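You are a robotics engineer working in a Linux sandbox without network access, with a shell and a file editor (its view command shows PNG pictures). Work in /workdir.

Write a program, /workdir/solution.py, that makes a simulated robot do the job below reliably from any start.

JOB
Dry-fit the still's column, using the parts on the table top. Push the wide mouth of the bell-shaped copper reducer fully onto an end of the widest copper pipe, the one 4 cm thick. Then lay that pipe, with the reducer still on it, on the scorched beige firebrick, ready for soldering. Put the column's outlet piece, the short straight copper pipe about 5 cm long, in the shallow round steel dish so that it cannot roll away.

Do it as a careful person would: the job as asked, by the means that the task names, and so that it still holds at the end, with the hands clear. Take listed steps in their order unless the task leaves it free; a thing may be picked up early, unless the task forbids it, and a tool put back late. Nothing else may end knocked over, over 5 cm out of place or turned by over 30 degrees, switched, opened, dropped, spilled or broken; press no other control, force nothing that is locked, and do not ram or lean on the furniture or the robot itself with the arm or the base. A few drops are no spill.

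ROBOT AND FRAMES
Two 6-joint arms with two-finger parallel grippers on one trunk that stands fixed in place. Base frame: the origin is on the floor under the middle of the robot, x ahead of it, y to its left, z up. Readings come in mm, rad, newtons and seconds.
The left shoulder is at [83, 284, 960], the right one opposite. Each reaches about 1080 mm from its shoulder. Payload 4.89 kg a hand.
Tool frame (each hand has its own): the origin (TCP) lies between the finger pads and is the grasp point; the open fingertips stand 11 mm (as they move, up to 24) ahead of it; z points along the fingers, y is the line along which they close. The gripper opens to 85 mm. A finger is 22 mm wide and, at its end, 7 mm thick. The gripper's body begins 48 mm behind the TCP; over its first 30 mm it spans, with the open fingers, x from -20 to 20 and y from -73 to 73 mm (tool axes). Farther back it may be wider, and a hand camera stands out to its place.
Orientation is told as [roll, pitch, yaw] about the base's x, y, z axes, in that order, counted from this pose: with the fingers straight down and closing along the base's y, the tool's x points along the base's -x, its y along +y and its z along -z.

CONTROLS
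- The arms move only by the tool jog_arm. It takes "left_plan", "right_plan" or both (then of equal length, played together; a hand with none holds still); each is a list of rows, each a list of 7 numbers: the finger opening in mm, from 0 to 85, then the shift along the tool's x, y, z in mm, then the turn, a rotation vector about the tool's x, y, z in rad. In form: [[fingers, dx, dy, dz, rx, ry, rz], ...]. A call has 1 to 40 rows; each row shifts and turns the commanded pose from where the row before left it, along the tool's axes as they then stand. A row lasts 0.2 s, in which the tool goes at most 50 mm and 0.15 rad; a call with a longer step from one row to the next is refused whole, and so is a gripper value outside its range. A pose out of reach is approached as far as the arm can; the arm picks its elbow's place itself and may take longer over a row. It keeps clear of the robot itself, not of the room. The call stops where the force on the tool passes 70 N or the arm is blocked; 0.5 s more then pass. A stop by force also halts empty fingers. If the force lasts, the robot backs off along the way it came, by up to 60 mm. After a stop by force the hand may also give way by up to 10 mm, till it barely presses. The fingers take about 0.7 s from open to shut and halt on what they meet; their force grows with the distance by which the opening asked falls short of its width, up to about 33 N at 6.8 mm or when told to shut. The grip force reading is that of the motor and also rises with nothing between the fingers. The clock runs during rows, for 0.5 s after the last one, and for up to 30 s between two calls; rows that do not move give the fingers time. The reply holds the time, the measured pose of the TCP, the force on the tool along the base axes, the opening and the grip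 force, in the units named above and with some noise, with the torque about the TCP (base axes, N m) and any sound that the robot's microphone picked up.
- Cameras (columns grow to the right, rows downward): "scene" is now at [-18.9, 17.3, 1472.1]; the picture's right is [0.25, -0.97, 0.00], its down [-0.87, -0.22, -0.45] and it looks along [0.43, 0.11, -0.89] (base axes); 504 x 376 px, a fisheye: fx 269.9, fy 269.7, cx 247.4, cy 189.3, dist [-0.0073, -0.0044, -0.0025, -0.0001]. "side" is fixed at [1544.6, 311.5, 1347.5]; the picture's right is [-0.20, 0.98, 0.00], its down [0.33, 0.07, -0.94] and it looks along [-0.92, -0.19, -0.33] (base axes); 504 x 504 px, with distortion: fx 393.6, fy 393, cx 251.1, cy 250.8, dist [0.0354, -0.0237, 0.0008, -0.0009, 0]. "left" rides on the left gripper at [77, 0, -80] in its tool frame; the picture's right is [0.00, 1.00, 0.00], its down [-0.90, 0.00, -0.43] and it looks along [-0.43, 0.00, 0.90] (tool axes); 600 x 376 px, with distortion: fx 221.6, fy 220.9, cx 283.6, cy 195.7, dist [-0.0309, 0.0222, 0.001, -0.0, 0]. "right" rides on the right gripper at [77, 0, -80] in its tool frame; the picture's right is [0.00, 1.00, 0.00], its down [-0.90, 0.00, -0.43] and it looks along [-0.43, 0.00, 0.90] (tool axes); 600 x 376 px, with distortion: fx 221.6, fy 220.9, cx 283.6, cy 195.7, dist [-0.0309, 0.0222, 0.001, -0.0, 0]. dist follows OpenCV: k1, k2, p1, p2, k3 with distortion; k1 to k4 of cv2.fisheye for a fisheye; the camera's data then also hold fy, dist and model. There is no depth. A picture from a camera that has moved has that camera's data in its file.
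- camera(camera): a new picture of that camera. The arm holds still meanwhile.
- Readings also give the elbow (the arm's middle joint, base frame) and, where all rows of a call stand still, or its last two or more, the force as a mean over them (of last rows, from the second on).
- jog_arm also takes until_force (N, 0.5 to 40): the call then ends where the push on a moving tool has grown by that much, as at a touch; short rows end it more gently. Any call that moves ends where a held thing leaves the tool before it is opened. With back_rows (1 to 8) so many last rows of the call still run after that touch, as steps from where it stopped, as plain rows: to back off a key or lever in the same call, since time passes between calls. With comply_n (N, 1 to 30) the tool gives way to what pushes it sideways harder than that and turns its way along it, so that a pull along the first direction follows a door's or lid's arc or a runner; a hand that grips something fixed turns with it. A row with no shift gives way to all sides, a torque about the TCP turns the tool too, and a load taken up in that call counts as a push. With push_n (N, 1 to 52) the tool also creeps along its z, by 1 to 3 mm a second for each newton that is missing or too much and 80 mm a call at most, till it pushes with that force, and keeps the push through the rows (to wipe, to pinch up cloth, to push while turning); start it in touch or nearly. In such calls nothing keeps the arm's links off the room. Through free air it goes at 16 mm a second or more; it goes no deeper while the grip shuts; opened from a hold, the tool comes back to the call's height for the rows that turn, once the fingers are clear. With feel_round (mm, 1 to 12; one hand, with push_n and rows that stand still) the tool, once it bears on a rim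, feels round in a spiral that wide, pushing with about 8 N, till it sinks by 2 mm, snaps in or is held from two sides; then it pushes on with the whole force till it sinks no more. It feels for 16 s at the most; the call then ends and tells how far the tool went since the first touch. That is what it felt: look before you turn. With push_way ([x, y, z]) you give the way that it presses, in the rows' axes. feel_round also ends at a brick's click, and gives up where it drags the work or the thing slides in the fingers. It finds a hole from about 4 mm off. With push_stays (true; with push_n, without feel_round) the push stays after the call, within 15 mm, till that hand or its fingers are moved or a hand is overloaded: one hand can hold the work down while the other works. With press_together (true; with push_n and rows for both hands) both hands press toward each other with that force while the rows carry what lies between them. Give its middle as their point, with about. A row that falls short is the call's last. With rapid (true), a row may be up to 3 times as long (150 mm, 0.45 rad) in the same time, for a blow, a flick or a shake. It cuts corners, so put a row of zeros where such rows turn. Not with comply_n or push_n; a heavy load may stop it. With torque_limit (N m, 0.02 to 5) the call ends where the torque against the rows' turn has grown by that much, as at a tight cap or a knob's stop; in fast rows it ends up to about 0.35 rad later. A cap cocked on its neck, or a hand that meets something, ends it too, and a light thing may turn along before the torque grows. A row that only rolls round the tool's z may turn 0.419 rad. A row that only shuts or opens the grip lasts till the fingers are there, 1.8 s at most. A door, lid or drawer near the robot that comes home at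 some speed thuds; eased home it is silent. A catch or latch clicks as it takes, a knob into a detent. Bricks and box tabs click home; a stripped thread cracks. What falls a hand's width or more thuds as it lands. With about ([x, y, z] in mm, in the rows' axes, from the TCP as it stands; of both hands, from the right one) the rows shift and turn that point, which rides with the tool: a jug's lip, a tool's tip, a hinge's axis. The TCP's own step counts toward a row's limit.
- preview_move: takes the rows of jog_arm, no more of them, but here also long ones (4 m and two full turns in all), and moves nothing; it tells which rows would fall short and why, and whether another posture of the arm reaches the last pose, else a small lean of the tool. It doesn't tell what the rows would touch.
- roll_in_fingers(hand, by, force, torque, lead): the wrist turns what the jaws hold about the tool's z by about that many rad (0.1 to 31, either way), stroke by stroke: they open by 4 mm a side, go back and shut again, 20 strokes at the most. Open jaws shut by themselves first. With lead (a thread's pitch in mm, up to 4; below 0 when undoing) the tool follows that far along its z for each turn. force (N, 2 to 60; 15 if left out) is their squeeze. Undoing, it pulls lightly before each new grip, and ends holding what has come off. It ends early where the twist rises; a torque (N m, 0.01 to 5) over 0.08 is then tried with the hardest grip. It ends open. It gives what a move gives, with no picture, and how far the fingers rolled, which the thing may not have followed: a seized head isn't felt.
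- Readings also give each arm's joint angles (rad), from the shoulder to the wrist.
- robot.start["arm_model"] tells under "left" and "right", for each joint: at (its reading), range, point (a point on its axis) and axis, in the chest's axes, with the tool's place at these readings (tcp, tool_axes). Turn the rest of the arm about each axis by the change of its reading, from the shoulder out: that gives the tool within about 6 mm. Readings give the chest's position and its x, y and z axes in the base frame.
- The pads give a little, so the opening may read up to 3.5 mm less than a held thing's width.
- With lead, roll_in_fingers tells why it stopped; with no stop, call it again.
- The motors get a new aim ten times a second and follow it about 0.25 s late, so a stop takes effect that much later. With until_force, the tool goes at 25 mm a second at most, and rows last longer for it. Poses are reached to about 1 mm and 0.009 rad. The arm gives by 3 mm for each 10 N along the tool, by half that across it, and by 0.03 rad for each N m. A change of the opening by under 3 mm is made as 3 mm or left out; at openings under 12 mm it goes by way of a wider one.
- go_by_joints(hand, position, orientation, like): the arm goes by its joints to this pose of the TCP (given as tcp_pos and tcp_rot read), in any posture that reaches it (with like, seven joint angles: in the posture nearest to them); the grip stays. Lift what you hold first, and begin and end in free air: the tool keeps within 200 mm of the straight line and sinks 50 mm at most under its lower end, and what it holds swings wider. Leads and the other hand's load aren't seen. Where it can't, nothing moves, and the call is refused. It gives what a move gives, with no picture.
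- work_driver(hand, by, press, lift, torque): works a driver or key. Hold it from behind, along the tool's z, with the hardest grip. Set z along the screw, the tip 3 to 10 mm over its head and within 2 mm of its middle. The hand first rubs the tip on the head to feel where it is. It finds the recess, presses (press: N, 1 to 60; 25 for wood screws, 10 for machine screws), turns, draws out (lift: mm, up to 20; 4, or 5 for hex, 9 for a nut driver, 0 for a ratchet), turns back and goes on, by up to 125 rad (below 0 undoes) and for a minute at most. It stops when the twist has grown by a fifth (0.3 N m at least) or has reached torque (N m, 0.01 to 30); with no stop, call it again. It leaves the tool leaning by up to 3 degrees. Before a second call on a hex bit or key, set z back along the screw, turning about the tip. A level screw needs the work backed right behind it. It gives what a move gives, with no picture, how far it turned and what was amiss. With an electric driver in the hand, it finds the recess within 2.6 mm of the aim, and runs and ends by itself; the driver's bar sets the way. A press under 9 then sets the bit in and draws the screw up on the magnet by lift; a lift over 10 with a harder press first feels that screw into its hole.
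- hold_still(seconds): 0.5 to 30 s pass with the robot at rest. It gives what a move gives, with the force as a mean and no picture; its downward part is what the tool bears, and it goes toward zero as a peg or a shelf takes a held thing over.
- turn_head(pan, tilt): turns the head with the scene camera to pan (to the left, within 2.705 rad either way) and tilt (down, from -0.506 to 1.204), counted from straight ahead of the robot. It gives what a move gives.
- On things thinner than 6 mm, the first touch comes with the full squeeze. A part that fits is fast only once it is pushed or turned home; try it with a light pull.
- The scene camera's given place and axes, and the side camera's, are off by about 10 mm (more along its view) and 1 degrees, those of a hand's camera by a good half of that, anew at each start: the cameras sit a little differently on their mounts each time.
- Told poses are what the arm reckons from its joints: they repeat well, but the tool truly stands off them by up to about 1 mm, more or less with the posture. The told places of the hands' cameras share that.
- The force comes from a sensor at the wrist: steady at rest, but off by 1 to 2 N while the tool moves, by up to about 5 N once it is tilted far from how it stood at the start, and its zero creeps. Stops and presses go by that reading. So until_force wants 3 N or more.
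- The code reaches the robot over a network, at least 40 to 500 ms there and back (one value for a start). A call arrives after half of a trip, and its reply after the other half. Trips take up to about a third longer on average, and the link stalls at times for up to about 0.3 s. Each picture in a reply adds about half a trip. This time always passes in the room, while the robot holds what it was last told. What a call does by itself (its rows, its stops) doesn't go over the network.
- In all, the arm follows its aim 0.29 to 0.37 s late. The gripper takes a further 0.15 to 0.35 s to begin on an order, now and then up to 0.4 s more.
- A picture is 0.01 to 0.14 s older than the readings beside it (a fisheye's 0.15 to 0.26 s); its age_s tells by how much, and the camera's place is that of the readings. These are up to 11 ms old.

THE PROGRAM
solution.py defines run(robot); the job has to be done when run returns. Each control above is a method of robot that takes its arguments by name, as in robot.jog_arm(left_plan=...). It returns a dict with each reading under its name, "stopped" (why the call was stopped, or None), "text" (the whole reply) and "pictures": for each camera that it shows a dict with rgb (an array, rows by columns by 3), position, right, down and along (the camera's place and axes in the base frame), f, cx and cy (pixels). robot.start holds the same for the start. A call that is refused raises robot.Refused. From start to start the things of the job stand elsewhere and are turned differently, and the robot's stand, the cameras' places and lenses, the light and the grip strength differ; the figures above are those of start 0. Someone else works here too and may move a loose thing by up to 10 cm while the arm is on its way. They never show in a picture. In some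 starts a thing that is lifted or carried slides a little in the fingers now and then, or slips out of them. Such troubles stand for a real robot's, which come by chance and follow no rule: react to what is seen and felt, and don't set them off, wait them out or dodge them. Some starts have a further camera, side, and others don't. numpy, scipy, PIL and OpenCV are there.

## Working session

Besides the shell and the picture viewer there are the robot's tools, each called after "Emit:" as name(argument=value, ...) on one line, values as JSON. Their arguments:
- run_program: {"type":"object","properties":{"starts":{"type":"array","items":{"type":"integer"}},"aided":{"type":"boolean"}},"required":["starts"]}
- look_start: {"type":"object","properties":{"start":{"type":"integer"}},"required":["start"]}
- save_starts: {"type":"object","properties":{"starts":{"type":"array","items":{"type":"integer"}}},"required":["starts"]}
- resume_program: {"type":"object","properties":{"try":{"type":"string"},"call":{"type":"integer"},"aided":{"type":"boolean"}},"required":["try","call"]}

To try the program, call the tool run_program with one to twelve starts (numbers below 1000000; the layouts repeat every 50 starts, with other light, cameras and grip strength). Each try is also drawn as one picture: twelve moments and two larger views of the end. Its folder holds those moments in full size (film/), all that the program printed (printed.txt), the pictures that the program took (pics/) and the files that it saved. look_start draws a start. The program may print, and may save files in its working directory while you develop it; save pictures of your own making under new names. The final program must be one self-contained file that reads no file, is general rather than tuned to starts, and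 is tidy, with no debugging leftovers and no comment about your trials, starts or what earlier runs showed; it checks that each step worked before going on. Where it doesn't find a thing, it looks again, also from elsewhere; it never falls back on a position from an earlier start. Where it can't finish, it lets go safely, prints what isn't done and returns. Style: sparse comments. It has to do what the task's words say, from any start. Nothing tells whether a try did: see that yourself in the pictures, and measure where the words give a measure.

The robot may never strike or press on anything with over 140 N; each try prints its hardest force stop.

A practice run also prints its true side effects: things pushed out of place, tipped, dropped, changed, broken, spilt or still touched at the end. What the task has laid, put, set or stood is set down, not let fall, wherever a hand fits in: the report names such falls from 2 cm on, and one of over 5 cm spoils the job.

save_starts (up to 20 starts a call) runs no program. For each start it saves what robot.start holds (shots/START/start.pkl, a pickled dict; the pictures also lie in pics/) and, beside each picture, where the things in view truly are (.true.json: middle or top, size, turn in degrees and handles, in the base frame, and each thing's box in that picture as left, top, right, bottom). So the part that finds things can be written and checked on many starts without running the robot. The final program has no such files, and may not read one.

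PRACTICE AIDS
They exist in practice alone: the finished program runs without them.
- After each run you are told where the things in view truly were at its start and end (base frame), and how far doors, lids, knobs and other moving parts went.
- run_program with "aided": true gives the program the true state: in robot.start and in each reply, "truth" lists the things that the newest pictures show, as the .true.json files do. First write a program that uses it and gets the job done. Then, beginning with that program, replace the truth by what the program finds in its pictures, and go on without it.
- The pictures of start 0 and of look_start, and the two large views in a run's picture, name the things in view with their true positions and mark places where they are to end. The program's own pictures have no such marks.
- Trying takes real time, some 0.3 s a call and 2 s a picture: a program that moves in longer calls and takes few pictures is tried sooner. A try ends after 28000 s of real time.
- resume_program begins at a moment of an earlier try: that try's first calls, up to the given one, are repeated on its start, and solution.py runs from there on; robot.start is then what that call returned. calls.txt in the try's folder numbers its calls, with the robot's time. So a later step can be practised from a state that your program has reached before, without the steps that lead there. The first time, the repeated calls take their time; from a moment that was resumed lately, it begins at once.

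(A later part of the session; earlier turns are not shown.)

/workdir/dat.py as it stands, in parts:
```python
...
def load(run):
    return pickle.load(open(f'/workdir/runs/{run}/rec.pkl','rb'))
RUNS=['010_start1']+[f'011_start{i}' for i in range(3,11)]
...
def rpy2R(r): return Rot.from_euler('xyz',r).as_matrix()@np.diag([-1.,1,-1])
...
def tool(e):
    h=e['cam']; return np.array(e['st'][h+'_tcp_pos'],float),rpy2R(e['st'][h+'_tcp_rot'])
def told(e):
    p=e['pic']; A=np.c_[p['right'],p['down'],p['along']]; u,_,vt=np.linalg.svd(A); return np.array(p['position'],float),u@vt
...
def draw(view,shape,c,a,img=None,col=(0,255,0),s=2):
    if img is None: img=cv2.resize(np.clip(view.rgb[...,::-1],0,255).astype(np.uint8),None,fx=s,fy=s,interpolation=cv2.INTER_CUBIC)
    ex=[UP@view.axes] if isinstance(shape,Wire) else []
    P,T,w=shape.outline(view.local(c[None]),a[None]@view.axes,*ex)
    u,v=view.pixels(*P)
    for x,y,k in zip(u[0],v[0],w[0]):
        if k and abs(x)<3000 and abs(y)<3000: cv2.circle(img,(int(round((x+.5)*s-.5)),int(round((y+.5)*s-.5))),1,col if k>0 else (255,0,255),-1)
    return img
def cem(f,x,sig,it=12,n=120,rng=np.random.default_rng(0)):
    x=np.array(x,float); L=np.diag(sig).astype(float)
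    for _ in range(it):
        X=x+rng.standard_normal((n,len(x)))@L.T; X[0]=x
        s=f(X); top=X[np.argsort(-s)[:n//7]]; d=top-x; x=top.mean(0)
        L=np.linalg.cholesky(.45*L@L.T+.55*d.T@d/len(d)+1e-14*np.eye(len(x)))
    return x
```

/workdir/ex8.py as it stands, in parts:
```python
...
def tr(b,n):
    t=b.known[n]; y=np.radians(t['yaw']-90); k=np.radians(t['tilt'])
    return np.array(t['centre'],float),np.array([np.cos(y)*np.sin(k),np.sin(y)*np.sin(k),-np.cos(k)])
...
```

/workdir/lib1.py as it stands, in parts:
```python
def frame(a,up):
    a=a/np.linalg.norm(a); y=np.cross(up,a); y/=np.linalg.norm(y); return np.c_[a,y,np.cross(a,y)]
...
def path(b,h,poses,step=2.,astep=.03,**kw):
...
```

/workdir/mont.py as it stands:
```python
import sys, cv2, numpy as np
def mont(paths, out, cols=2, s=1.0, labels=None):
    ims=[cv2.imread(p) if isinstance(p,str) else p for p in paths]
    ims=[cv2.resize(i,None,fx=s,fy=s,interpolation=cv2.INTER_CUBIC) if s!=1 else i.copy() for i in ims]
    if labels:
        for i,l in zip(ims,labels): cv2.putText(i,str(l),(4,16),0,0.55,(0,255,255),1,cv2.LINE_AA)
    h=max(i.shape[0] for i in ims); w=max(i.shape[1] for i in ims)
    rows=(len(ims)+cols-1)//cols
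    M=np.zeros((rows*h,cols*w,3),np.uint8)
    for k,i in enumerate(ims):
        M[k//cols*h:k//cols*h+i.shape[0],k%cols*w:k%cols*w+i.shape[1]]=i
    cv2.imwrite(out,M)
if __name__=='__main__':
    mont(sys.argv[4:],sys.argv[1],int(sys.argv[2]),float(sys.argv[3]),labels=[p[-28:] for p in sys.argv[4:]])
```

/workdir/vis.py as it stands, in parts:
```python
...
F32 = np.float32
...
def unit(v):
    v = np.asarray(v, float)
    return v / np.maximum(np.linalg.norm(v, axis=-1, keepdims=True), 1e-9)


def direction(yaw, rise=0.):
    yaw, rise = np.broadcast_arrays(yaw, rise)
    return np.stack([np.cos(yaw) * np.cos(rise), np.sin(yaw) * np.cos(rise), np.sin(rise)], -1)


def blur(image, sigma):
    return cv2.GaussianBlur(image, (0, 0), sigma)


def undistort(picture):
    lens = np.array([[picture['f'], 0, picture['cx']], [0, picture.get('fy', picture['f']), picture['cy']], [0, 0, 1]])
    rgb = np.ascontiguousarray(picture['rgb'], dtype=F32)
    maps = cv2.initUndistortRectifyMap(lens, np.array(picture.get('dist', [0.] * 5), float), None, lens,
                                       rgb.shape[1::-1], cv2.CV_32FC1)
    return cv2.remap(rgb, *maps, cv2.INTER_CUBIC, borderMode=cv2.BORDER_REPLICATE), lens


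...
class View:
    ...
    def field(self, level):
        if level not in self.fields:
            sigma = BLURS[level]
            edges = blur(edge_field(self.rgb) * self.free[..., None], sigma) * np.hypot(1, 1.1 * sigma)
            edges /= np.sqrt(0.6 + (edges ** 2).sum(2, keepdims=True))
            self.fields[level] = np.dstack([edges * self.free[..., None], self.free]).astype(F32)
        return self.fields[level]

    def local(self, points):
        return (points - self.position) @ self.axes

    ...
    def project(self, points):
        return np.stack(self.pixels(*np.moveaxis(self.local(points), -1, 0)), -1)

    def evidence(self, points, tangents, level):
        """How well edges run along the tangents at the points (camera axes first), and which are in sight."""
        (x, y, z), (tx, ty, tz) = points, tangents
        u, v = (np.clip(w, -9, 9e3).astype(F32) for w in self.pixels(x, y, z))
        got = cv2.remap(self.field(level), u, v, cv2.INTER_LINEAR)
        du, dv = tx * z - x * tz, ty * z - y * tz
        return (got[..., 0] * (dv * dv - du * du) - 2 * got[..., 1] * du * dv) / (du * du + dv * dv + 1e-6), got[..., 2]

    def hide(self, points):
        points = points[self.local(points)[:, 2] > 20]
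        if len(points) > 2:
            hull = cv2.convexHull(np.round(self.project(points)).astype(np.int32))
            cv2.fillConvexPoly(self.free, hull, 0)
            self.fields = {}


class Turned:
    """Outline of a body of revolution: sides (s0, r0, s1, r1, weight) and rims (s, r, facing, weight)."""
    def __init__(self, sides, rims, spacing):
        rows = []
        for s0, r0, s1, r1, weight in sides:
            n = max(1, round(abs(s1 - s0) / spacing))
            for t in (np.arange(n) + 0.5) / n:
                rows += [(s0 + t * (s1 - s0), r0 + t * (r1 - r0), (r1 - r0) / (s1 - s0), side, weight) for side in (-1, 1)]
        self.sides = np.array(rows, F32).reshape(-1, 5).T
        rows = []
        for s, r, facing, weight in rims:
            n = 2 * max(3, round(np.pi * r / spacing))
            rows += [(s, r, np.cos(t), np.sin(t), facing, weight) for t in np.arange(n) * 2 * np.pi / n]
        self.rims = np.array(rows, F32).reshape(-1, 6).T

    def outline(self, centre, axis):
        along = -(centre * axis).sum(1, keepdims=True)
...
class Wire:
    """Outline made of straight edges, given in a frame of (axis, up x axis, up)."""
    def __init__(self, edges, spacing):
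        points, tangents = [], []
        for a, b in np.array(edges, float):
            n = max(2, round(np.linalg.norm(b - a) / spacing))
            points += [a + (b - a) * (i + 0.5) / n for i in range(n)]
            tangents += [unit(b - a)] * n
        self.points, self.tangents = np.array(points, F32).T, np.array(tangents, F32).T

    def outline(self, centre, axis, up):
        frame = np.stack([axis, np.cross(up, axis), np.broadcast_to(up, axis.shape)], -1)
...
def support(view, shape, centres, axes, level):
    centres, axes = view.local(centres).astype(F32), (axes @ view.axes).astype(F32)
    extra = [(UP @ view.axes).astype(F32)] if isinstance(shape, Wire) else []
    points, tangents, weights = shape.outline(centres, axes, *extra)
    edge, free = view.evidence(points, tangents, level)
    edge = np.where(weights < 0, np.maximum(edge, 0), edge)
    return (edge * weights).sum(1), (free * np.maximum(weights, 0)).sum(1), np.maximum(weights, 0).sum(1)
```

```bash
cd /workdir && cat > fing3.py <<'E'
from dat import *
np.set_printoptions(suppress=True,linewidth=150)
Vs=pickle.load(open('tmp/fing.pkl','rb'))
E=[((11,43.5,7.2),(11,48.4,7.2)),((11,49.1,-25),(11,49.1,5)),((-11,42.7,-26),(-11,42.7,5)),((8,42.6,10.1),(-8,42.6,10.1)),
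   ((13.5,7.5,-50.2),(13.5,13.7,-50.2)),((13.5,1,-51.8),(13.5,6,-50.5)),((13.5,14.3,-50.7),(13.5,14.3,-52.7)),((11,44.1,-25),(11,44.1,5)),((11,44,-26.8),(11,48.4,-26.8)),((9,54.2,-25),(9,54.2,-7))]
E=E+[tuple((x,-y,z) for x,y,z in e) for e in E]
w=Wire(E,1.0); errs=[]
for k,(vt,c,A,_) in Vs.items():
    v=View(vt.rgb,vt.lens,c,A); P=v.local(w.points.T).T; T=(w.tangents.T@A).T
    piv=v.local(np.zeros(3))[:,None]
    def f(X,level):
        R=Rot.from_rotvec(X[:,3:6]).as_matrix().transpose(0,2,1).astype(F32)
        p=np.moveaxis(R@(P[None]-X[:,:3,None]).astype(F32),1,0); t=np.moveaxis(R@T.astype(F32),1,0)
        return v.evidence(p,t,level)[0].mean(1)-.004*((X[:,3:]/.007)**2).sum(1)
    g=np.mgrid[-18:19:2,-18:19:2,-18:19:3].reshape(3,-1).T; g=np.c_[g,g*0].astype(float)
    x=g[np.argmax(f(g,2))]
    for level,kk in((2,1),(1,.6),(0,.4)):
        x=cem(lambda X:f(X,level),x,kk*np.array([1.5,1.5,2,.008,.008,.008]),it=15,n=150)
    c2=c+A@x[:3]; A2=A@Rot.from_rotvec(x[3:]).as_matrix()
    e=[c2+A2@vt.local(np.array(p,float))-p for p in([17,0,0],[0,0,150])]
    errs.append(np.r_[e[0],e[1],np.degrees(Rot.from_matrix(A2@vt.axes.T).as_rotvec())])
    print(k,np.round(errs[-1],1),round(f(x[None],0)[0],2))
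print(np.round(np.mean(errs,0),2),np.round(np.std(errs,0),2))
E
time python3 fing3.py
```

```text
('010_start1', 'left') [ 0.3 -1.1 -0.8 -1.2 -0.7 -1.  -0.1 -0.6  0.1] 0.7
('010_start1', 'right') [-1.   0.1  0.2  0.3 -0.1  0.4  0.1  0.5  0.1] 0.71
('011_start3', 'left') [ 0.1 -0.3 -0.1  0.6 -0.7 -0.1  0.2  0.2  0.2] 0.76
('011_start3', 'right') [-0.  -0.3  0.  -1.5  0.3 -0.2 -0.2 -0.6 -0.2] 0.69
('011_start4', 'left') [ 0.5  0.1 -0.4  0.1  0.6 -0.4 -0.2 -0.1 -0.1] 0.71
('011_start4', 'right') [-1.5 -0.6  2.2 -1.3 -0.3  2.2 -0.1  0.1  0.3] 0.69
('011_start5', 'left') [ 0.6  0.5 -0.5  1.2 -0.1 -0.4  0.2  0.2 -0. ] 0.77
('011_start5', 'right') [-1.5 -0.7  1.2 -1.4 -0.4  1.2 -0.2  0.   0.1] 0.76
('011_start6', 'left') [-0.3 -0.3  1.3 -0.9 -0.1  1.3 -0.1 -0.2 -0.1] 0.76
('011_start6', 'right') [-0.1 -0.3  2.3  0.7 -0.2  2.3 -0.1  0.3 -0.1] 0.69
('011_start7', 'left') [ 0.3  0.5  0.6  0.1 -0.2  0.5  0.2 -0.1  0.3] 0.71
('011_start7', 'right') [-0.5  1.   0.2  0.8  0.9  0.3  0.   0.5  0.1] 0.68
('011_start8', 'left') [ 0.3  0.2 -0.6 -1.2 -0.4 -0.8  0.2 -0.6  0.2] 0.76
('011_start8', 'right') [ 0.   0.1  0.8 -0.4  0.5  0.8 -0.1 -0.2 -0.1] 0.76
('011_start9', 'left') [ 0.4  0.8 -1.1  1.7  0.2 -0.9  0.2  0.5 -0.1] 0.71
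('011_start9', 'right') [-0.7  0.4  0.6 -1.1  0.3  0.6  0.  -0.2  0.1] 0.71
('011_start10', 'left') [ 0.8 -0.5 -0.4  0.2 -0.2 -0.5 -0.1 -0.2  0. ] 0.75
('011_start10', 'right') [-0.   0.3  1.8 -0.2 -0.2  1.8  0.2 -0.1  0.4] 0.7
[-0.12 -0.01  0.41 -0.2  -0.06  0.4   0.01 -0.03  0.07] [0.65 0.53 0.98 0.95 0.42 1.   0.16 0.34 0.16]
real	0m7.004s
user	0m6.992s
sys	0m0.437s
```

```bash
cd /workdir && cat >> vis.py <<'E'


RANDOM = np.random.default_rng(0)


def climb(merit, start, spread, rounds=10, count=140):
    """Cross-entropy search for the highest merit near start."""
    best, spread = np.array(start, float), np.asarray(spread, float)
    root = np.eye(len(best))
    for _ in range(rounds):
        steps = RANDOM.standard_normal((count, len(best))) @ root.T
        steps[0] = 0
        elite = steps[np.argsort(-merit(best + steps * spread))[:count // 7]]
        best = best + elite.mean(0) * spread
        root = np.linalg.cholesky(0.45 * root @ root.T + 0.55 * elite.T @ elite / len(elite) + 1e-9 * np.eye(len(best)))
    return best


def match(views, shape, poses, level):
    """Share of the outline that the views bear out, for poses (x, y, z, yaw, rise)."""
    poses = np.atleast_2d(poses)
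    centres, axes = poses[:, :3], direction(poses[:, 3], poses[:, 4])
    found, seen, whole = np.zeros((3, len(poses)))
    for view in views:
        near = np.nonzero(view.covers(centres, shape.size))[0]
        for part in np.array_split(near, len(near) // 2000 + 1) if len(near) else ():
            edge, free, weight = support(view, shape, centres[part], axes[part], level)
            found[part] += edge
            seen[part] += free
            whole[part] = np.maximum(whole[part], weight)
    return found / (seen + 0.5 * whole + 1e-6)


def refine(views, shape, pose, spread, levels=(2, 1, 0), doubt=None):
    start = np.array(pose, float)

    def merit(poses, level):
        cost = 0 if doubt is None else 0.01 * (((poses - start) / doubt) ** 2).sum(1)
        return match(views, shape, poses, level) - cost

    for i, level in enumerate(levels):
        pose = climb(lambda poses: merit(poses, level), pose, np.array(spread) * 0.5 ** i, rounds=8)
    return pose, match(views, shape, pose, 1)[0]


# Edges of one open finger pad and of the palm, in the tool's frame.
HALF_GRIPPER = [((11, 43.5, 7.2), (11, 48.4, 7.2)), ((11, 49.1, -25), (11, 49.1, 5)), ((-11, 42.7, -26), (-11, 42.7, 5)),
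                ((8, 42.6, 10.1), (-8, 42.6, 10.1)), ((11, 44.1, -25), (11, 44.1, 5)), ((11, 44, -26.8), (11, 48.4, -26.8)),
                ((9, 54.2, -25), (9, 54.2, -7)), ((13.5, 7.5, -50.2), (13.5, 13.7, -50.2)),
                ((13.5, 1, -51.8), (13.5, 6, -50.5)), ((13.5, 14.3, -50.7), (13.5, 14.3, -52.7))]
GRIPPER = Wire(np.concatenate([HALF_GRIPPER, np.array(HALF_GRIPPER) * [1, -1, 1]]), 1.0)


def true_mount(view):
    """Corrects a hand camera's place and axes (tool frame) from where it sees the open fingers."""
    points, tangents = view.local(GRIPPER.points.T).T, view.axes.T @ GRIPPER.tangents

    def merit(fixes, level):
        back = Rot.from_rotvec(-fixes[:, 3:]).as_matrix()
        edge, _ = view.evidence(np.moveaxis(back @ (points - fixes[:, :3, None]), 1, 0), np.moveaxis(back @ tangents, 1, 0), level)
        return edge.mean(1) - 0.004 * ((fixes[:, 3:] / 0.007) ** 2).sum(1)

    shifts = np.mgrid[-20:21:2, -20:21:2, -21:22:3].reshape(3, -1).T
    fixes = np.c_[shifts, np.zeros_like(shifts)].astype(float)
    fix = fixes[np.argmax(merit(fixes, 2))]
    for level, scale in ((2, 1), (1, 0.6), (0, 0.4)):
        fix = climb(lambda f: merit(f, level), fix, scale * np.array([1.5, 1.5, 2, 0.008, 0.008, 0.008]), rounds=15)
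    return view.position + view.axes @ fix[:3], view.axes @ Rot.from_rotvec(fix[3:]).as_matrix(), merit(fix[None], 0)[0]


def fingertip(gap):
    """How far the fingertips stand ahead of the TCP at this opening."""
    return 24.3 - 13.3 * (gap / 85) ** 2.1


def corners(xs, ys, zs):
    return np.array([(x, y, z) for x in xs for y in ys for z in zs], float)


def hand_hulls(gap):
    """Convex pieces that cover the gripper, in the tool's frame."""
    half, tip = gap / 2, fingertip(gap)
    hulls = [corners((-20, 20), (-40, 40), (-51, -70))]
    for side in (-1, 1):
        pad = corners((-12, 12), (half - 0.5, half + 8), (tip - 38, tip + 0.5))
        back = corners((-10, 10), (half + 2, half + 13), (tip - 40, tip - 9))
        links = np.r_[corners((-19, 19), (half + 1, half + 32), (tip - 40, tip - 50)), corners((-19, 19), (8, 58), (-75,))]
        hulls += [hull * [1, side, 1] for hull in (pad, back, links)]
    return hulls


def table_height(views, heights):
    """The level at which the views, laid flat, agree best."""
    x, y = np.meshgrid(np.arange(300, 1100, 3.), np.arange(-800, 800, 3.))
    details = []
    for view in views:
        detail = blur(view.rgb, 1.2) - blur(view.rgb, 3.5)
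        details.append(detail / np.sqrt(blur((detail ** 2).sum(2), 5) + 9)[..., None] * blur(view.free, 3)[..., None] ** 6)
    agreement = []
    for z in heights:
        total = squares = 0
        for view, detail in zip(views, details):
            flat = cv2.remap(detail, np.clip(view.project(np.dstack([x, y, np.full_like(x, z)])), -9, 9e3).astype(F32), None, cv2.INTER_LINEAR)
            total, squares = total + flat, squares + (flat ** 2).sum()
        agreement.append((total ** 2).sum() / squares - 1)
    return np.array(agreement)
E
python3 - <<'E'
import re
s=open('/workdir/vis.py').read()
s=s.replace('''    def hide(self, points):''','''    def covers(self, points, size):
        x, y, z = self.local(points).T
        height, width = self.free.shape
        return ((z > -size) & (x * x + y * y + z * z < (430 + size) ** 2)
                & (np.abs(x) < 0.5 * width / self.lens[0, 0] * z + 1.7 * size)
                & (np.abs(y) < 0.5 * height / self.lens[1, 1] * z + 1.4 * size))

    def hide(self, points):''')
s=s.replace('''        self.rims = np.array(rows, F32).reshape(-1, 6).T
''','''        self.rims = np.array(rows, F32).reshape(-1, 6).T
        self.size = max(np.hypot(*part[:2]).max(initial=0) for part in (self.sides, self.rims))
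''')
s=s.replace('''np.array(tangents, F32).T
''','''np.array(tangents, F32).T
        self.size = np.linalg.norm(self.points, axis=0).max()
''')
open('/workdir/vis.py','w').write(s)
E
cat >> dat.py <<'E'
np.set_printoptions(suppress=True,linewidth=170)
import os
class Run:
    def __init__(s,name):
        s.name=name; s.d=load(name); s.log=s.d['log']; s.mount={}; s.cache={}
        f=f'/workdir/tmp/mount_{name}.pkl'
        if os.path.exists(f): s.mount=pickle.load(open(f,'rb')); return
        for cam in('left','right'):
            es=[e for e in s.log if e['cam']==cam and e['tag']=='survey']
            p,R=tool(es[0]); c,A=told(es[0]); u=[undistort(e['pic']) for e in es]
            s.mount[cam]=true_mount(View(np.mean([a for a,_ in u],0),u[0][1],R.T@(c-p),R.T@A))
        pickle.dump(s.mount,open(f,'wb'))
    def view(s,i,local=False):
        if (i,local) not in s.cache:
            e=s.log[i]; p,R=(np.zeros(3),np.eye(3)) if local else tool(e); c,A,_=s.mount[e['cam']]
            v=View(*undistort(e['pic']),p+R@c,R@A)
            for h in hand_hulls(e['st'][e['cam']+'_finger_gap']): v.hide(p+h@R.T)
            s.cache[i,local]=v
        return s.cache[i,local]
    def idx(s,tag,cam=None): return [i for i,e in enumerate(s.log) if e['tag']==tag and cam in(None,e['cam'])]
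    def views(s,tag,cam=None): return [s.view(i) for i in s.idx(tag,cam)]
    def truth(s,i,n):
        for j in range(i,-1,-1):
            t=truth(s.log[j],n)
            if t is not None: return topose(*t)
def topose(c,a): return np.r_[c,np.arctan2(a[1],a[0]),np.arcsin(np.clip(a[2],-1,1))]
def dpose(v,sh,p,img=None,**k): return draw(v,sh,p[:3],direction(p[3],p[4]),img,**k)
def deg(p): return np.round(np.r_[p[:3],np.degrees(p[3:5])],1)
E
cat > t1.py <<'E'
from dat import *
from mont import mont
import time
ims=[]
r=Run('011_start6')
for i in(0,9,r.idx('joint')[0],r.idx('at '+S)[0],r.idx('held '+S)[0],r.idx('held '+W)[0]):
    v=r.view(i); im=np.clip(v.rgb[...,::-1]*1.3,0,255).astype(np.uint8); im[...,0]=np.where(v.free>0,im[...,0],im[...,0]//2+90); ims.append(im)
mont(ims,'tmp/a.png',2,1)
for n in RUNS[::2]:
    r=Run(n); t=time.time(); hs=np.arange(700,1000,10.); a=table_height(r.views('survey'),hs); z=hs[a.argmax()]
    h2=z+np.arange(-8,9,2.); b=table_height(r.views('survey'),h2)
    print(n,z,np.round(a[12:26]*100).astype(int),np.round(b*100,1),round(time.time()-t,1))
E
python3 t1.py
```

```text
010_start1 890.0 [ 7 10  6 10  8 14 14 38 23 12 14  2  7  8] [16.1 20.7 25.3 31.6 37.8 37.5 32.2 27.1 24.1] 3.2
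011_start4 890.0 [12 14 11 14 11 18 23 56 28  9 14  8 10  8] [25.9 31.1 39.2 50.7 55.6 49.8 41.6 35.2 31.4] 3.2
011_start6 890.0 [ 6  6  2 10 11 13 19 51 18 11 18  5  9  9] [21.8 28.6 38.2 48.3 51.  40.4 26.8 18.4 16.7] 2.9
011_start8 890.0 [11 13  9 10 12 13 16 37 25 13 14  8 10  9] [15.9 15.2 17.6 25.5 37.2 45.7 42.3 33.  26.7] 2.6
011_start10 890.0 [17 13 11 10 11 12 18 54 20  5  8  5  8  6] [19.6 25.2 34.9 47.7 53.6 47.9 37.4 28.2 22.8] 3.0
```

View /workdir/tmp/a.png

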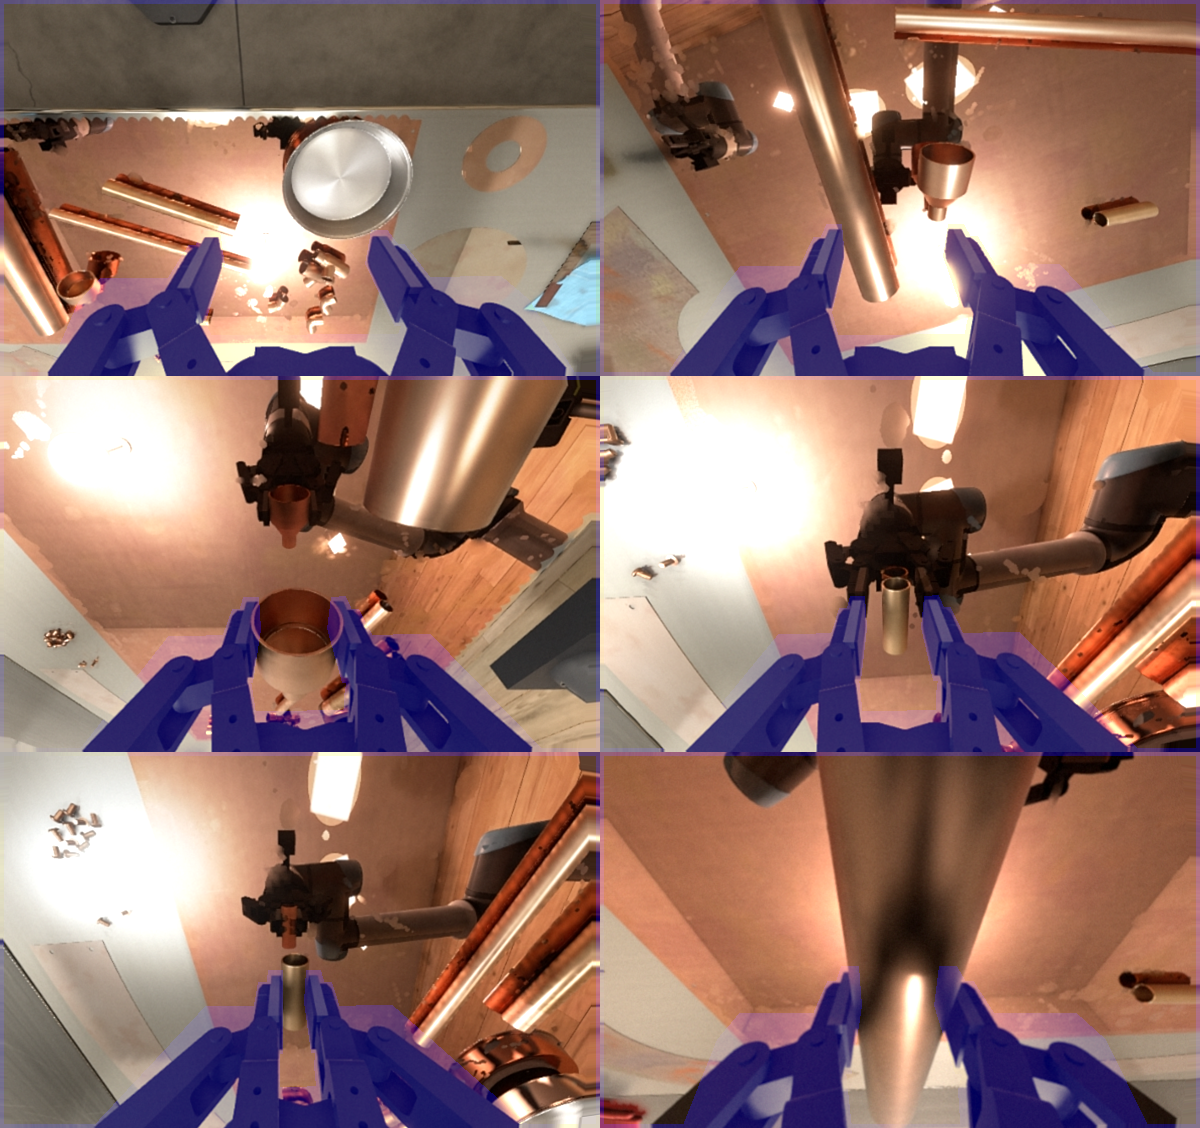

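```bash
cd /workdir && cat > t2.py <<'E'
from dat import *
def mk(q,sp=2.5):
    ro,ri,ss,rc,sn,rs,se,rn=q
    return Turned([(ss,ro,34,ro,1),(sn,rn,ss-2,rc,1),(se,rs,sn,rs,1)],[(34,ro,1,.6),(34,ri,1,1),(ss,ro,-1,1),(se,rs,-1,1)],sp)
q=np.array([22.1,20.7,2,19.5,-19,9,-34,9.]); sets=[]
for n in RUNS[1:]:
    r=Run(n); i=r.idx('look '+Q); sets.append([r.views('look '+Q),r.truth(i[0],Q),r.truth(i[0],Q)])
for it in range(3):
    sh=mk(q)
    for s in sets: s[1],sc=refine(s[0],sh,s[1],[1.5,1.5,1.5,.04,.04],levels=(1,0))
    q=cem(lambda X:np.array([np.mean([match(s[0],mk(x,4),s[1],0)[0] for s in sets]) for x in X]),q,np.array([.3,.3,1,1,1,.4,1,.6]),it=6,n=50)
    print(np.round(q,2),np.mean([match(s[0],mk(q),s[1],0)[0] for s in sets]))
for s in sets: print(deg(s[1]-s[2]))
for r0 in (19.5,20,20.5,21,21.5,22,22.5): print(r0,[round(np.mean([match(s[0],sh,s[1],0)[0] for s in sets]),2) for sh in (Turned([],[(34,r0,1,1)],2),Turned([(4,r0,32,r0,1)],[],2))])
E
time python3 t2.py
```

```text
[ 21.91  20.78   2.29  20.03 -18.75   8.84 -34.39   9.15] 0.49043569198615444
[ 21.88  20.7    2.4   20.12 -17.49   8.79 -34.23   9.46] 0.4908624588996695
[ 21.92  20.73   2.6   20.06 -17.27   8.75 -34.16   9.34] 0.4915226836015113
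[-0.3 -0.6 -0.7 -0.3 -0.1]
[ 0.7  0.2 -0.4  0.2 -0.6]
[-1.1 -1.2 -1.1  0.1 -0.2]
[ 0.9 -0.5 -1.1  0.  -0.6]
[ 0.2 -0.8 -0.6 -0.4 -0.4]
[ 1.1 -0.9 -0.6 -0.2 -1.1]
[-0.1 -0.2 -0.5  0.3 -0.4]
[ 0.1 -0.2 -0.5 -0.  -0.4]
19.5 [np.float64(0.37), np.float64(0.08)]
20 [np.float64(0.46), np.float64(0.1)]
20.5 [np.float64(0.51), np.float64(0.17)]
21 [np.float64(0.51), np.float64(0.31)]
21.5 [np.float64(0.47), np.float64(0.49)]
22 [np.float64(0.41), np.float64(0.58)]
22.5 [np.float64(0.36), np.float64(0.54)]
real	0m15.301s
user	0m14.759s
sys	0m1.024s
```

```bash
cd /workdir && cat > kinds.py <<'E'
from vis import *

PIPE_R, PIPE_HALF = 20.65, 154.5
MOUTH, SOCKET = 34., 27.5
OUTLET_R, OUTLET_HALF = 7.5, 23.
BRICK_SIZE = (114.3, 57.1, 16.)
DISH_R, DISH_HALF = 74., 21.


def pipe_outline(spacing):
    return Turned([(-PIPE_HALF, PIPE_R, PIPE_HALF, PIPE_R, 0.6)], [(PIPE_HALF, PIPE_R, 1, 1.5), (-PIPE_HALF, PIPE_R, -1, 1.5)], spacing)


def reducer_outline(spacing):
    return Turned([(2.5, 22.1, MOUTH, 22.1, 1), (-17.5, 9.2, 0.5, 20, 1), (-34, 8.8, -17.5, 8.8, 1)],
                  [(MOUTH, 21.1, 1, 1), (2.5, 22.1, -1, 0.6), (-34, 8.8, -1, 1)], spacing)


def outlet_outline(spacing):
    r, half = OUTLET_R, OUTLET_HALF
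    beyond = [(way * (half + 6), r, way * (half + 26), r, -1) for way in (-1, 1)]
    return Turned([(-half, r, half, r, 1)] + beyond, [(half, r, 1, 1), (-half, r, -1, 1)], spacing)


def dish_outline(spacing):
    return Turned([], [(DISH_HALF, DISH_R, 1, 1), (-7, 57, 1, 0.4)], spacing)


def brick_outline(spacing):
    top = corners(*[(-s, s) for s in BRICK_SIZE[:2]], BRICK_SIZE[2:])[[0, 1, 3, 2]]
    return Wire([(top[i - 1], top[i]) for i in range(4)], spacing)


class Kind:
    def __init__(self, name, fine, coarse, rests, step, yaws, level, spread):
        self.name, self.fine, self.coarse, self.rests = name, fine, coarse, rests
        self.step, self.yaws, self.level, self.spread = step, np.radians(yaws), level, np.array(spread)


PIPE = Kind('wide pipe', pipe_outline(5), Turned([(-50, PIPE_R, 50, PIPE_R, 1)], [], 14), [(PIPE_R, 0)], 5, np.arange(0, 180, 6), 2, [3, 3, 2, 0.02, 0.01])
REDUCER = Kind('reducer', reducer_outline(3), reducer_outline(12), [(20.5, 0.35)], 5, np.arange(0, 360, 15), 2, [3, 3, 2, 0.15, 0.1])
OUTLET = Kind('short pipe', outlet_outline(3), outlet_outline(10), [(OUTLET_R, 0)], 4, np.arange(0, 180, 12), 1, [3, 3, 1.5, 0.1, 0.02])
DISH = Kind('dish', dish_outline(6), dish_outline(20), [(DISH_HALF, np.pi / 2)], 6, [0], 2, [4, 4, 3, 0, 0])
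BRICK = Kind('firebrick', brick_outline(6), brick_outline(28), [(BRICK_SIZE[2], 0)], 10, np.arange(0, 180, 6), 3, [5, 5, 3, 0.04, 0])


def distinct(poses, scores, count, apart):
    kept = []
    for i in np.argsort(-scores)[:4000]:
        if all(np.linalg.norm(poses[i, :3] - poses[j, :3]) > apart or np.cos(poses[i, 3] - poses[j, 3]) < 0.8 for j in kept):
            kept.append(i)
            if len(kept) == count:
                break
    return poses[kept]


def busy(views, places, kind):
    """How many edges the views show around each place."""
    total, count = np.zeros((2, len(places)))
    for view in views:
        near = np.nonzero(view.covers(places, 0))[0]
        if len(near):
            density = blur(np.linalg.norm(view.field(1)[..., :2], axis=2) ** 2, 7)
            u, v = np.clip(view.project(places[near]), 0, np.array(density.shape[::-1]) - 1).astype(int).T
            total[near] += np.sqrt(density[v, u]) * view.free[v, u]
            count[near] += view.free[v, u]
    return total / (count + 0.5)


def search(views, kind, floor, low, high, seeds=12):
    """Candidates (score, pose), best first, for a thing that rests on the floor level within a box."""
    xy = np.mgrid[low[0]:high[0]:kind.step, low[1]:high[1]:kind.step].reshape(2, -1).T
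    poses = []
    for height, rise in kind.rests:
        places = np.c_[xy, np.full(len(xy), floor + height)]
        if kind not in (DISH, BRICK) and len(places) > 5000:
            places = places[np.argsort(-busy(views, places, kind))[:max(5000, len(places) // 6)]]
        poses += [np.c_[places, np.tile([yaw, rise], (len(places), 1))] for yaw in kind.yaws]
    poses = np.concatenate(poses)
    scores = match(views, kind.coarse, poses, kind.level)
    found = []
    for pose in distinct(poses, scores, seeds, 0.6 * kind.coarse.size):
        if kind is PIPE:
            pose, _ = refine(views, kind.coarse, pose, [3, 3, 1, 0.05, 0], (2, 1))
            slid = pose + np.outer(np.arange(-150, 151, 3), [*direction(pose[3]), 0, 0])
            pose = slid[np.argmax(match(views, kind.fine, slid, 2))]
        pose, score = refine(views, kind.fine, pose, kind.spread, (2, 1))
        found.append((score, pose))
    return sorted(found, key=lambda item: -item[0])
E
cat > t3.py <<'E'
from dat import *
from kinds import *
import time,sys
K={W:PIPE,Q:REDUCER,S:OUTLET,D:DISH,B:BRICK}
for n in RUNS[int(sys.argv[1])::2]:
    r=Run(n); vs=r.views('survey')
    for name,k in K.items():
        t=time.time(); f=search(vs,k,890.5,(330,-700),(1000,700)); tr=r.truth(7,name)
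        d=[np.linalg.norm(p[:3]-tr[:3]) for s,p in f]; wrong=[(round(s,2),np.round(p[:2]).tolist()) for (s,p),e in zip(f,d) if e>15][:1]
        e=deg(f[0][1]-tr); e[3]=(e[3]+90)%180-90 if k is not REDUCER else (e[3]+180)%360-180
        print(n[4:],name[:8],round(f[0][0],2),e,[(float(a),b) for a,b in wrong],round(time.time()-t,1),flush=True)
E
(OMP_NUM_THREADS=1 python3 t3.py 0 > tmp/o0 & OMP_NUM_THREADS=1 python3 t3.py 1 > tmp/o1; wait); cat tmp/o0 tmp/o1 | sort -k2,2 -s
```

```text
start1 copper r 0.34 [-0.3 -1.1 -1.1 -1.1  1.2] [(0.26, [617.0, -431.0])] 2.4
start4 copper r 0.41 [ 1.3  0.1 -1.5 -0.3 -0.2] [(0.24, [500.0, -382.0])] 2.3
start6 copper r 0.45 [ 0.2 -0.5 -1.4 -1.1 -0.5] [(0.26, [498.0, -298.0])] 2.6
start8 copper r 0.43 [ 1.  -0.9  0.8 -0.4 -0.8] [(0.31, [743.0, 75.0])] 2.2
start10 copper r 0.47 [ 0.9 -0.8 -0.8 -0.9 -0.7] [(0.27, [570.0, -379.0])] 2.6
start3 copper r 0.42 [ 0.1 -1.3  0.2  0.5 -0.4] [(0.28, [500.0, -292.0])] 2.4
start5 copper r 0.41 [ 0.4 -1.6 -1.3 -0.1 -1.4] [(0.24, [500.0, -325.0])] 2.4
start7 copper r 0.46 [-0.5 -2.  -0.5 -0.2 -0.1] [(0.26, [498.0, -303.0])] 2.8
start9 copper r 0.41 [ 0.9 -1.  -1.9 -0.1 -1.4] [(0.22, [499.0, -392.0])] 3.0
start1 firebric 0.63 [-1.3 -0.3 -1.8  0.   0. ] [(0.45, [440.0, -195.0])] 2.6
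start4 firebric 0.63 [ 0.2 -0.5 -1.5 -0.1  0. ] [(0.43, [440.0, 42.0])] 2.5
start6 firebric 0.62 [-1.   0.3 -1.7  0.   0. ] [(0.41, [440.0, 284.0])] 2.5
start8 firebric 0.63 [ 1.   1.2 -1.1  0.   0. ] [(0.45, [946.0, 180.0])] 2.3
start10 firebric 0.58 [-0.8  0.1 -1.2 -0.2  0. ] [(0.4, [907.0, 170.0])] 2.4
start3 firebric 0.61 [ 2.4  0.  -1.2  0.1  0. ] [(0.43, [442.0, -176.0])] 3.5
start5 firebric 0.62 [ 1.  -0.6 -1.7  0.   0. ] [(0.41, [443.0, -188.0])] 2.7
start7 firebric 0.62 [-0.8  0.  -0.6 -0.1  0. ] [(0.37, [440.0, 284.0])] 2.4
start9 firebric 0.64 [ 0.8 -0.7 -1.6  0.   0. ] [(0.43, [441.0, -191.0])] 2.6
start1 short co 0.32 [-6.1 -1.1 -1.5 11.2  4.8] [(0.28, [733.0, -685.0])] 1.7
start4 short co 0.39 [  0.1   1.  -14.2   3.9   0.4] [(0.25, [565.0, -644.0])] 1.6
start6 short co 0.38 [ -1.4  -0.9 -11.8   1.1   2.3] [(0.24, [735.0, 369.0])] 1.9
start8 short co 0.37 [  1.   -1.2 -12.9   2.   -1.6] [(0.29, [955.0, -529.0])] 1.7
start10 short co 0.36 [ 0.8  0.5 -0.6  1.8  0.9] [(0.31, [426.0, -307.0])] 1.6
start3 short co 0.36 [ -2.8  -2.2 -12.7  -2.   -1.7] [(0.26, [936.0, -478.0])] 2.2
start5 short co 0.37 [ -2.4  -2.1 -14.8   1.3   2.2] [(0.37, [862.0, 228.0])] 1.6
start7 short co 0.37 [ -2.7  -2.7 -11.9  -2.2  -3.6] [(0.24, [581.0, 444.0])] 1.6
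start9 short co 0.37 [-1.5  0.3 -0.3  0.3 -1.6] [(0.24, [565.0, -648.0])] 1.7
start1 steel pa 0.4 [ 3.4 -1.   0.7  0.   0. ] [(0.16, [1012.0, -610.0])] 0.8
start4 steel pa 0.38 [ 0.8  0.7 -0.6  0.   0. ] [(0.18, [1007.0, 72.0])] 0.9
start6 steel pa 0.39 [ 0.7 -0.7 -0.2  0.   0. ] [(0.17, [969.0, -520.0])] 0.8
start8 steel pa 0.38 [ 0.4 -2.4  1.2  0.   0. ] [(0.18, [997.0, -563.0])] 0.7
start10 steel pa 0.39 [-0.5 -0.5  2.1  0.   0. ] [(0.18, [936.0, -563.0])] 0.9
start3 steel pa 0.39 [-1.1 -2.7 -0.4  0.   0. ] [(0.17, [567.0, 497.0])] 1.2
start5 steel pa 0.39 [-1.2 -1.1 -1.3  0.   0. ] [(0.19, [1053.0, -568.0])] 0.7
start7 steel pa 0.38 [ 1.1 -0.7 -1.   0.   0. ] [(0.17, [979.0, -479.0])] 0.9
start9 steel pa 0.38 [-1.  -0.4 -1.2  0.   0. ] [(0.17, [1021.0, -563.0])] 0.8
start1 wide cop 0.48 [ 0.9 -0.1 -1.  -0.2 -0.1] [(0.26, [658.0, 180.0])] 3.8
start4 wide cop 0.5 [ 2.2 -0.1 -2.  -0.1  0.5] [] 4.2
start6 wide cop 0.48 [ 0.7  0.1 -1.1 -0.2 -0.4] [] 4.3
start8 wide cop 0.48 [ 1.5 -0.6  0.2 -0.1  0.6] [(0.19, [634.0, 171.0])] 4.0
start10 wide cop 0.48 [ 0.7  1.  -1.5 -0.2  1. ] [] 5.2
start3 wide cop 0.48 [ 0.7 -0.   0.5 -0.2 -0.5] [] 4.0
start5 wide cop 0.5 [ 0.5  0.2 -0.9  0.   0.4] [] 5.3
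start7 wide cop 0.47 [-0.6 -0.1  0.1 -0.5 -0.2] [] 4.0
start9 wide cop 0.48 [ 1.4 -0.  -1.3  0.1  0.4] [] 5.2
```

```bash
cd /workdir && python3 - <<'E'
s=open('/workdir/dat.py').read()
s=s.replace("def view(s,i,local=False):","def view(s,i,local=False,pads=True):").replace("(i,local) not in","(i,local,pads) not in").replace("s.cache[i,local]","s.cache[i,local,pads]")
s=s.replace("for h in hand_hulls(e['st'][e['cam']+'_finger_gap']): v.hide(p+h@R.T)","for h in hand_hulls(e['st'][e['cam']+'_finger_gap']) if pads else (): v.hide(p+h@R.T)")
open('/workdir/dat.py','w').write(s)
E
cat > t4.py <<'E'
from dat import *
from kinds import *
from mont import mont
HELD=Turned([(2.5,22.1,MOUTH,22.1,.5)],[(MOUTH,22.1,1,1),(MOUTH,20.7,1,1),(2.5,22.1,-1,1)],2)
END=Turned([(-70,PIPE_R,0,PIPE_R,1)],[(0,PIPE_R,1,2)],2)
ims=[]
def local(r,i,n):
    p,R=tool(r.log[i]); t=r.truth(i,n); return topose(R.T@(t[:3]-p),R.T@direction(t[3],t[4]))
for n in RUNS:
    r=Run(n); J=r.idx('joint')[:3]; vs=[r.view(i,True,False) for i in J]
    g=np.mgrid[-27:-6:1.5,0:1,-4:18:1.5,0:1,-.6:.25:.06].reshape(5,-1).T
    p0=g[np.argmax(match(vs,HELD,g,1))]
    q,sc=refine(vs,HELD,p0,[1,.7,1,.01,.04],(1,0)); tq=np.mean([local(r,i,Q) for i in J],0)
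    mouth=lambda p:p[:3]+MOUTH*direction(p[3],p[4])
    e=r.log[J[-1]]; pr=np.array(e['st']['right_tcp_pos']); Rr=rpy2R(e['st']['right_tcp_rot'])
    u0=Rr@[-np.cos(.26),0,np.sin(.26)]; G=pr+Rr@[0,0,6]; E0=G+u0*140.5
    vw=[r.view(i) for i in J]
    def poses(E):
        u=unit(E-G); return np.c_[E,np.arctan2(u[:,1],u[:,0]),np.arcsin(u[:,2])]
    g=E0+np.mgrid[-6:7:2,-16:17:2,-24:25:2].reshape(3,-1).T
    E=g[np.argmax(match(vw,END,poses(g),2))]
    for lv,k in((2,1.5),(1,.8),(0,.5)): E=climb(lambda X:match(vw,END,poses(X),lv),E,[k]*3,rounds=6)
    tw=np.mean([r.truth(i,W) for i in J],0); u=direction(tw[3],tw[4]); u*=np.sign(u[1]); Et=tw[:3]+u*PIPE_HALF
    p,R=tool(e); dm=R@(mouth(q)-mouth(tq))
    print(n[4:],'reducer',deg(q-tq),round(sc,2),'mouth err',np.round(dm,1),'end err',np.round(E-Et,1),round(match(vw,END,poses(E[None]),1)[0],2),'rel',np.round(E-Et-dm,1))
    if n in RUNS[3:5]:
        for k in(0,2): ims.append(dpose(vw[k],END,poses(E[None])[0],dpose(vs[k],HELD,q,s=2),s=2)[:720,250:950])
mont(ims,'tmp/a.png',2,1)
E
time python3 t4.py
```

```text
start1 reducer [ 0.4  0.3 -1.2  0.5  0.1] 0.5 mouth err [-0.6 -0.6  1.1] end err [ 0.5 -0.9  0.6] 0.51 rel [ 1.1 -0.3 -0.5]
start3 reducer [-0.7 -0.2  0.4  0.1 -0.8] 0.53 mouth err [0.2 0.8 0.3] end err [-2.7  0.1  0.5] 0.55 rel [-2.9 -0.7  0.2]
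start4 reducer [-0.8 -0.1 -0.4 -0.2 -0.3] 0.5 mouth err [0.2 0.7 0.6] end err [-0.7  0.  -0.3] 0.52 rel [-0.9 -0.7 -0.9]
start5 reducer [ 0.2  1.   1.   0.2 -0.2] 0.5 mouth err [-1.1  0.1 -0.9] end err [-2.9 -0.6  2.9] 0.49 rel [-1.7 -0.6  3.8]
start6 reducer [-1.4  0.1  0.8 -0.6  0.1] 0.53 mouth err [ 0.2  1.5 -0.5] end err [ 0.7 -0.1  0. ] 0.55 rel [ 0.5 -1.6  0.6]
start7 reducer [-0.7  0.  -0.   0.2 -0.3] 0.53 mouth err [-0.1  0.7  0.3] end err [-0.7  0.3 -0.8] 0.54 rel [-0.5 -0.4 -1.1]
start8 reducer [-0.5 -0.2  0.1  0.2 -0.2] 0.52 mouth err [0.1 0.5 0.1] end err [ 0.7 -0.3 -1.5] 0.55 rel [ 0.6 -0.8 -1.7]
start9 reducer [-0.9 -0.1 -0.6 -0.3  0.5] 0.49 mouth err [0.2 0.8 0.5] end err [ 0.9 -0.3  1.8] 0.51 rel [ 0.7 -1.   1.3]
start10 reducer [-0.5 -0.1  0.4 -0.3 -0.6] 0.52 mouth err [0.3 0.5 0.1] end err [-0.2 -0.2  0.1] 0.54 rel [-0.5 -0.7 -0. ]
real	0m7.826s
user	0m7.964s
sys	0m0.302s
```

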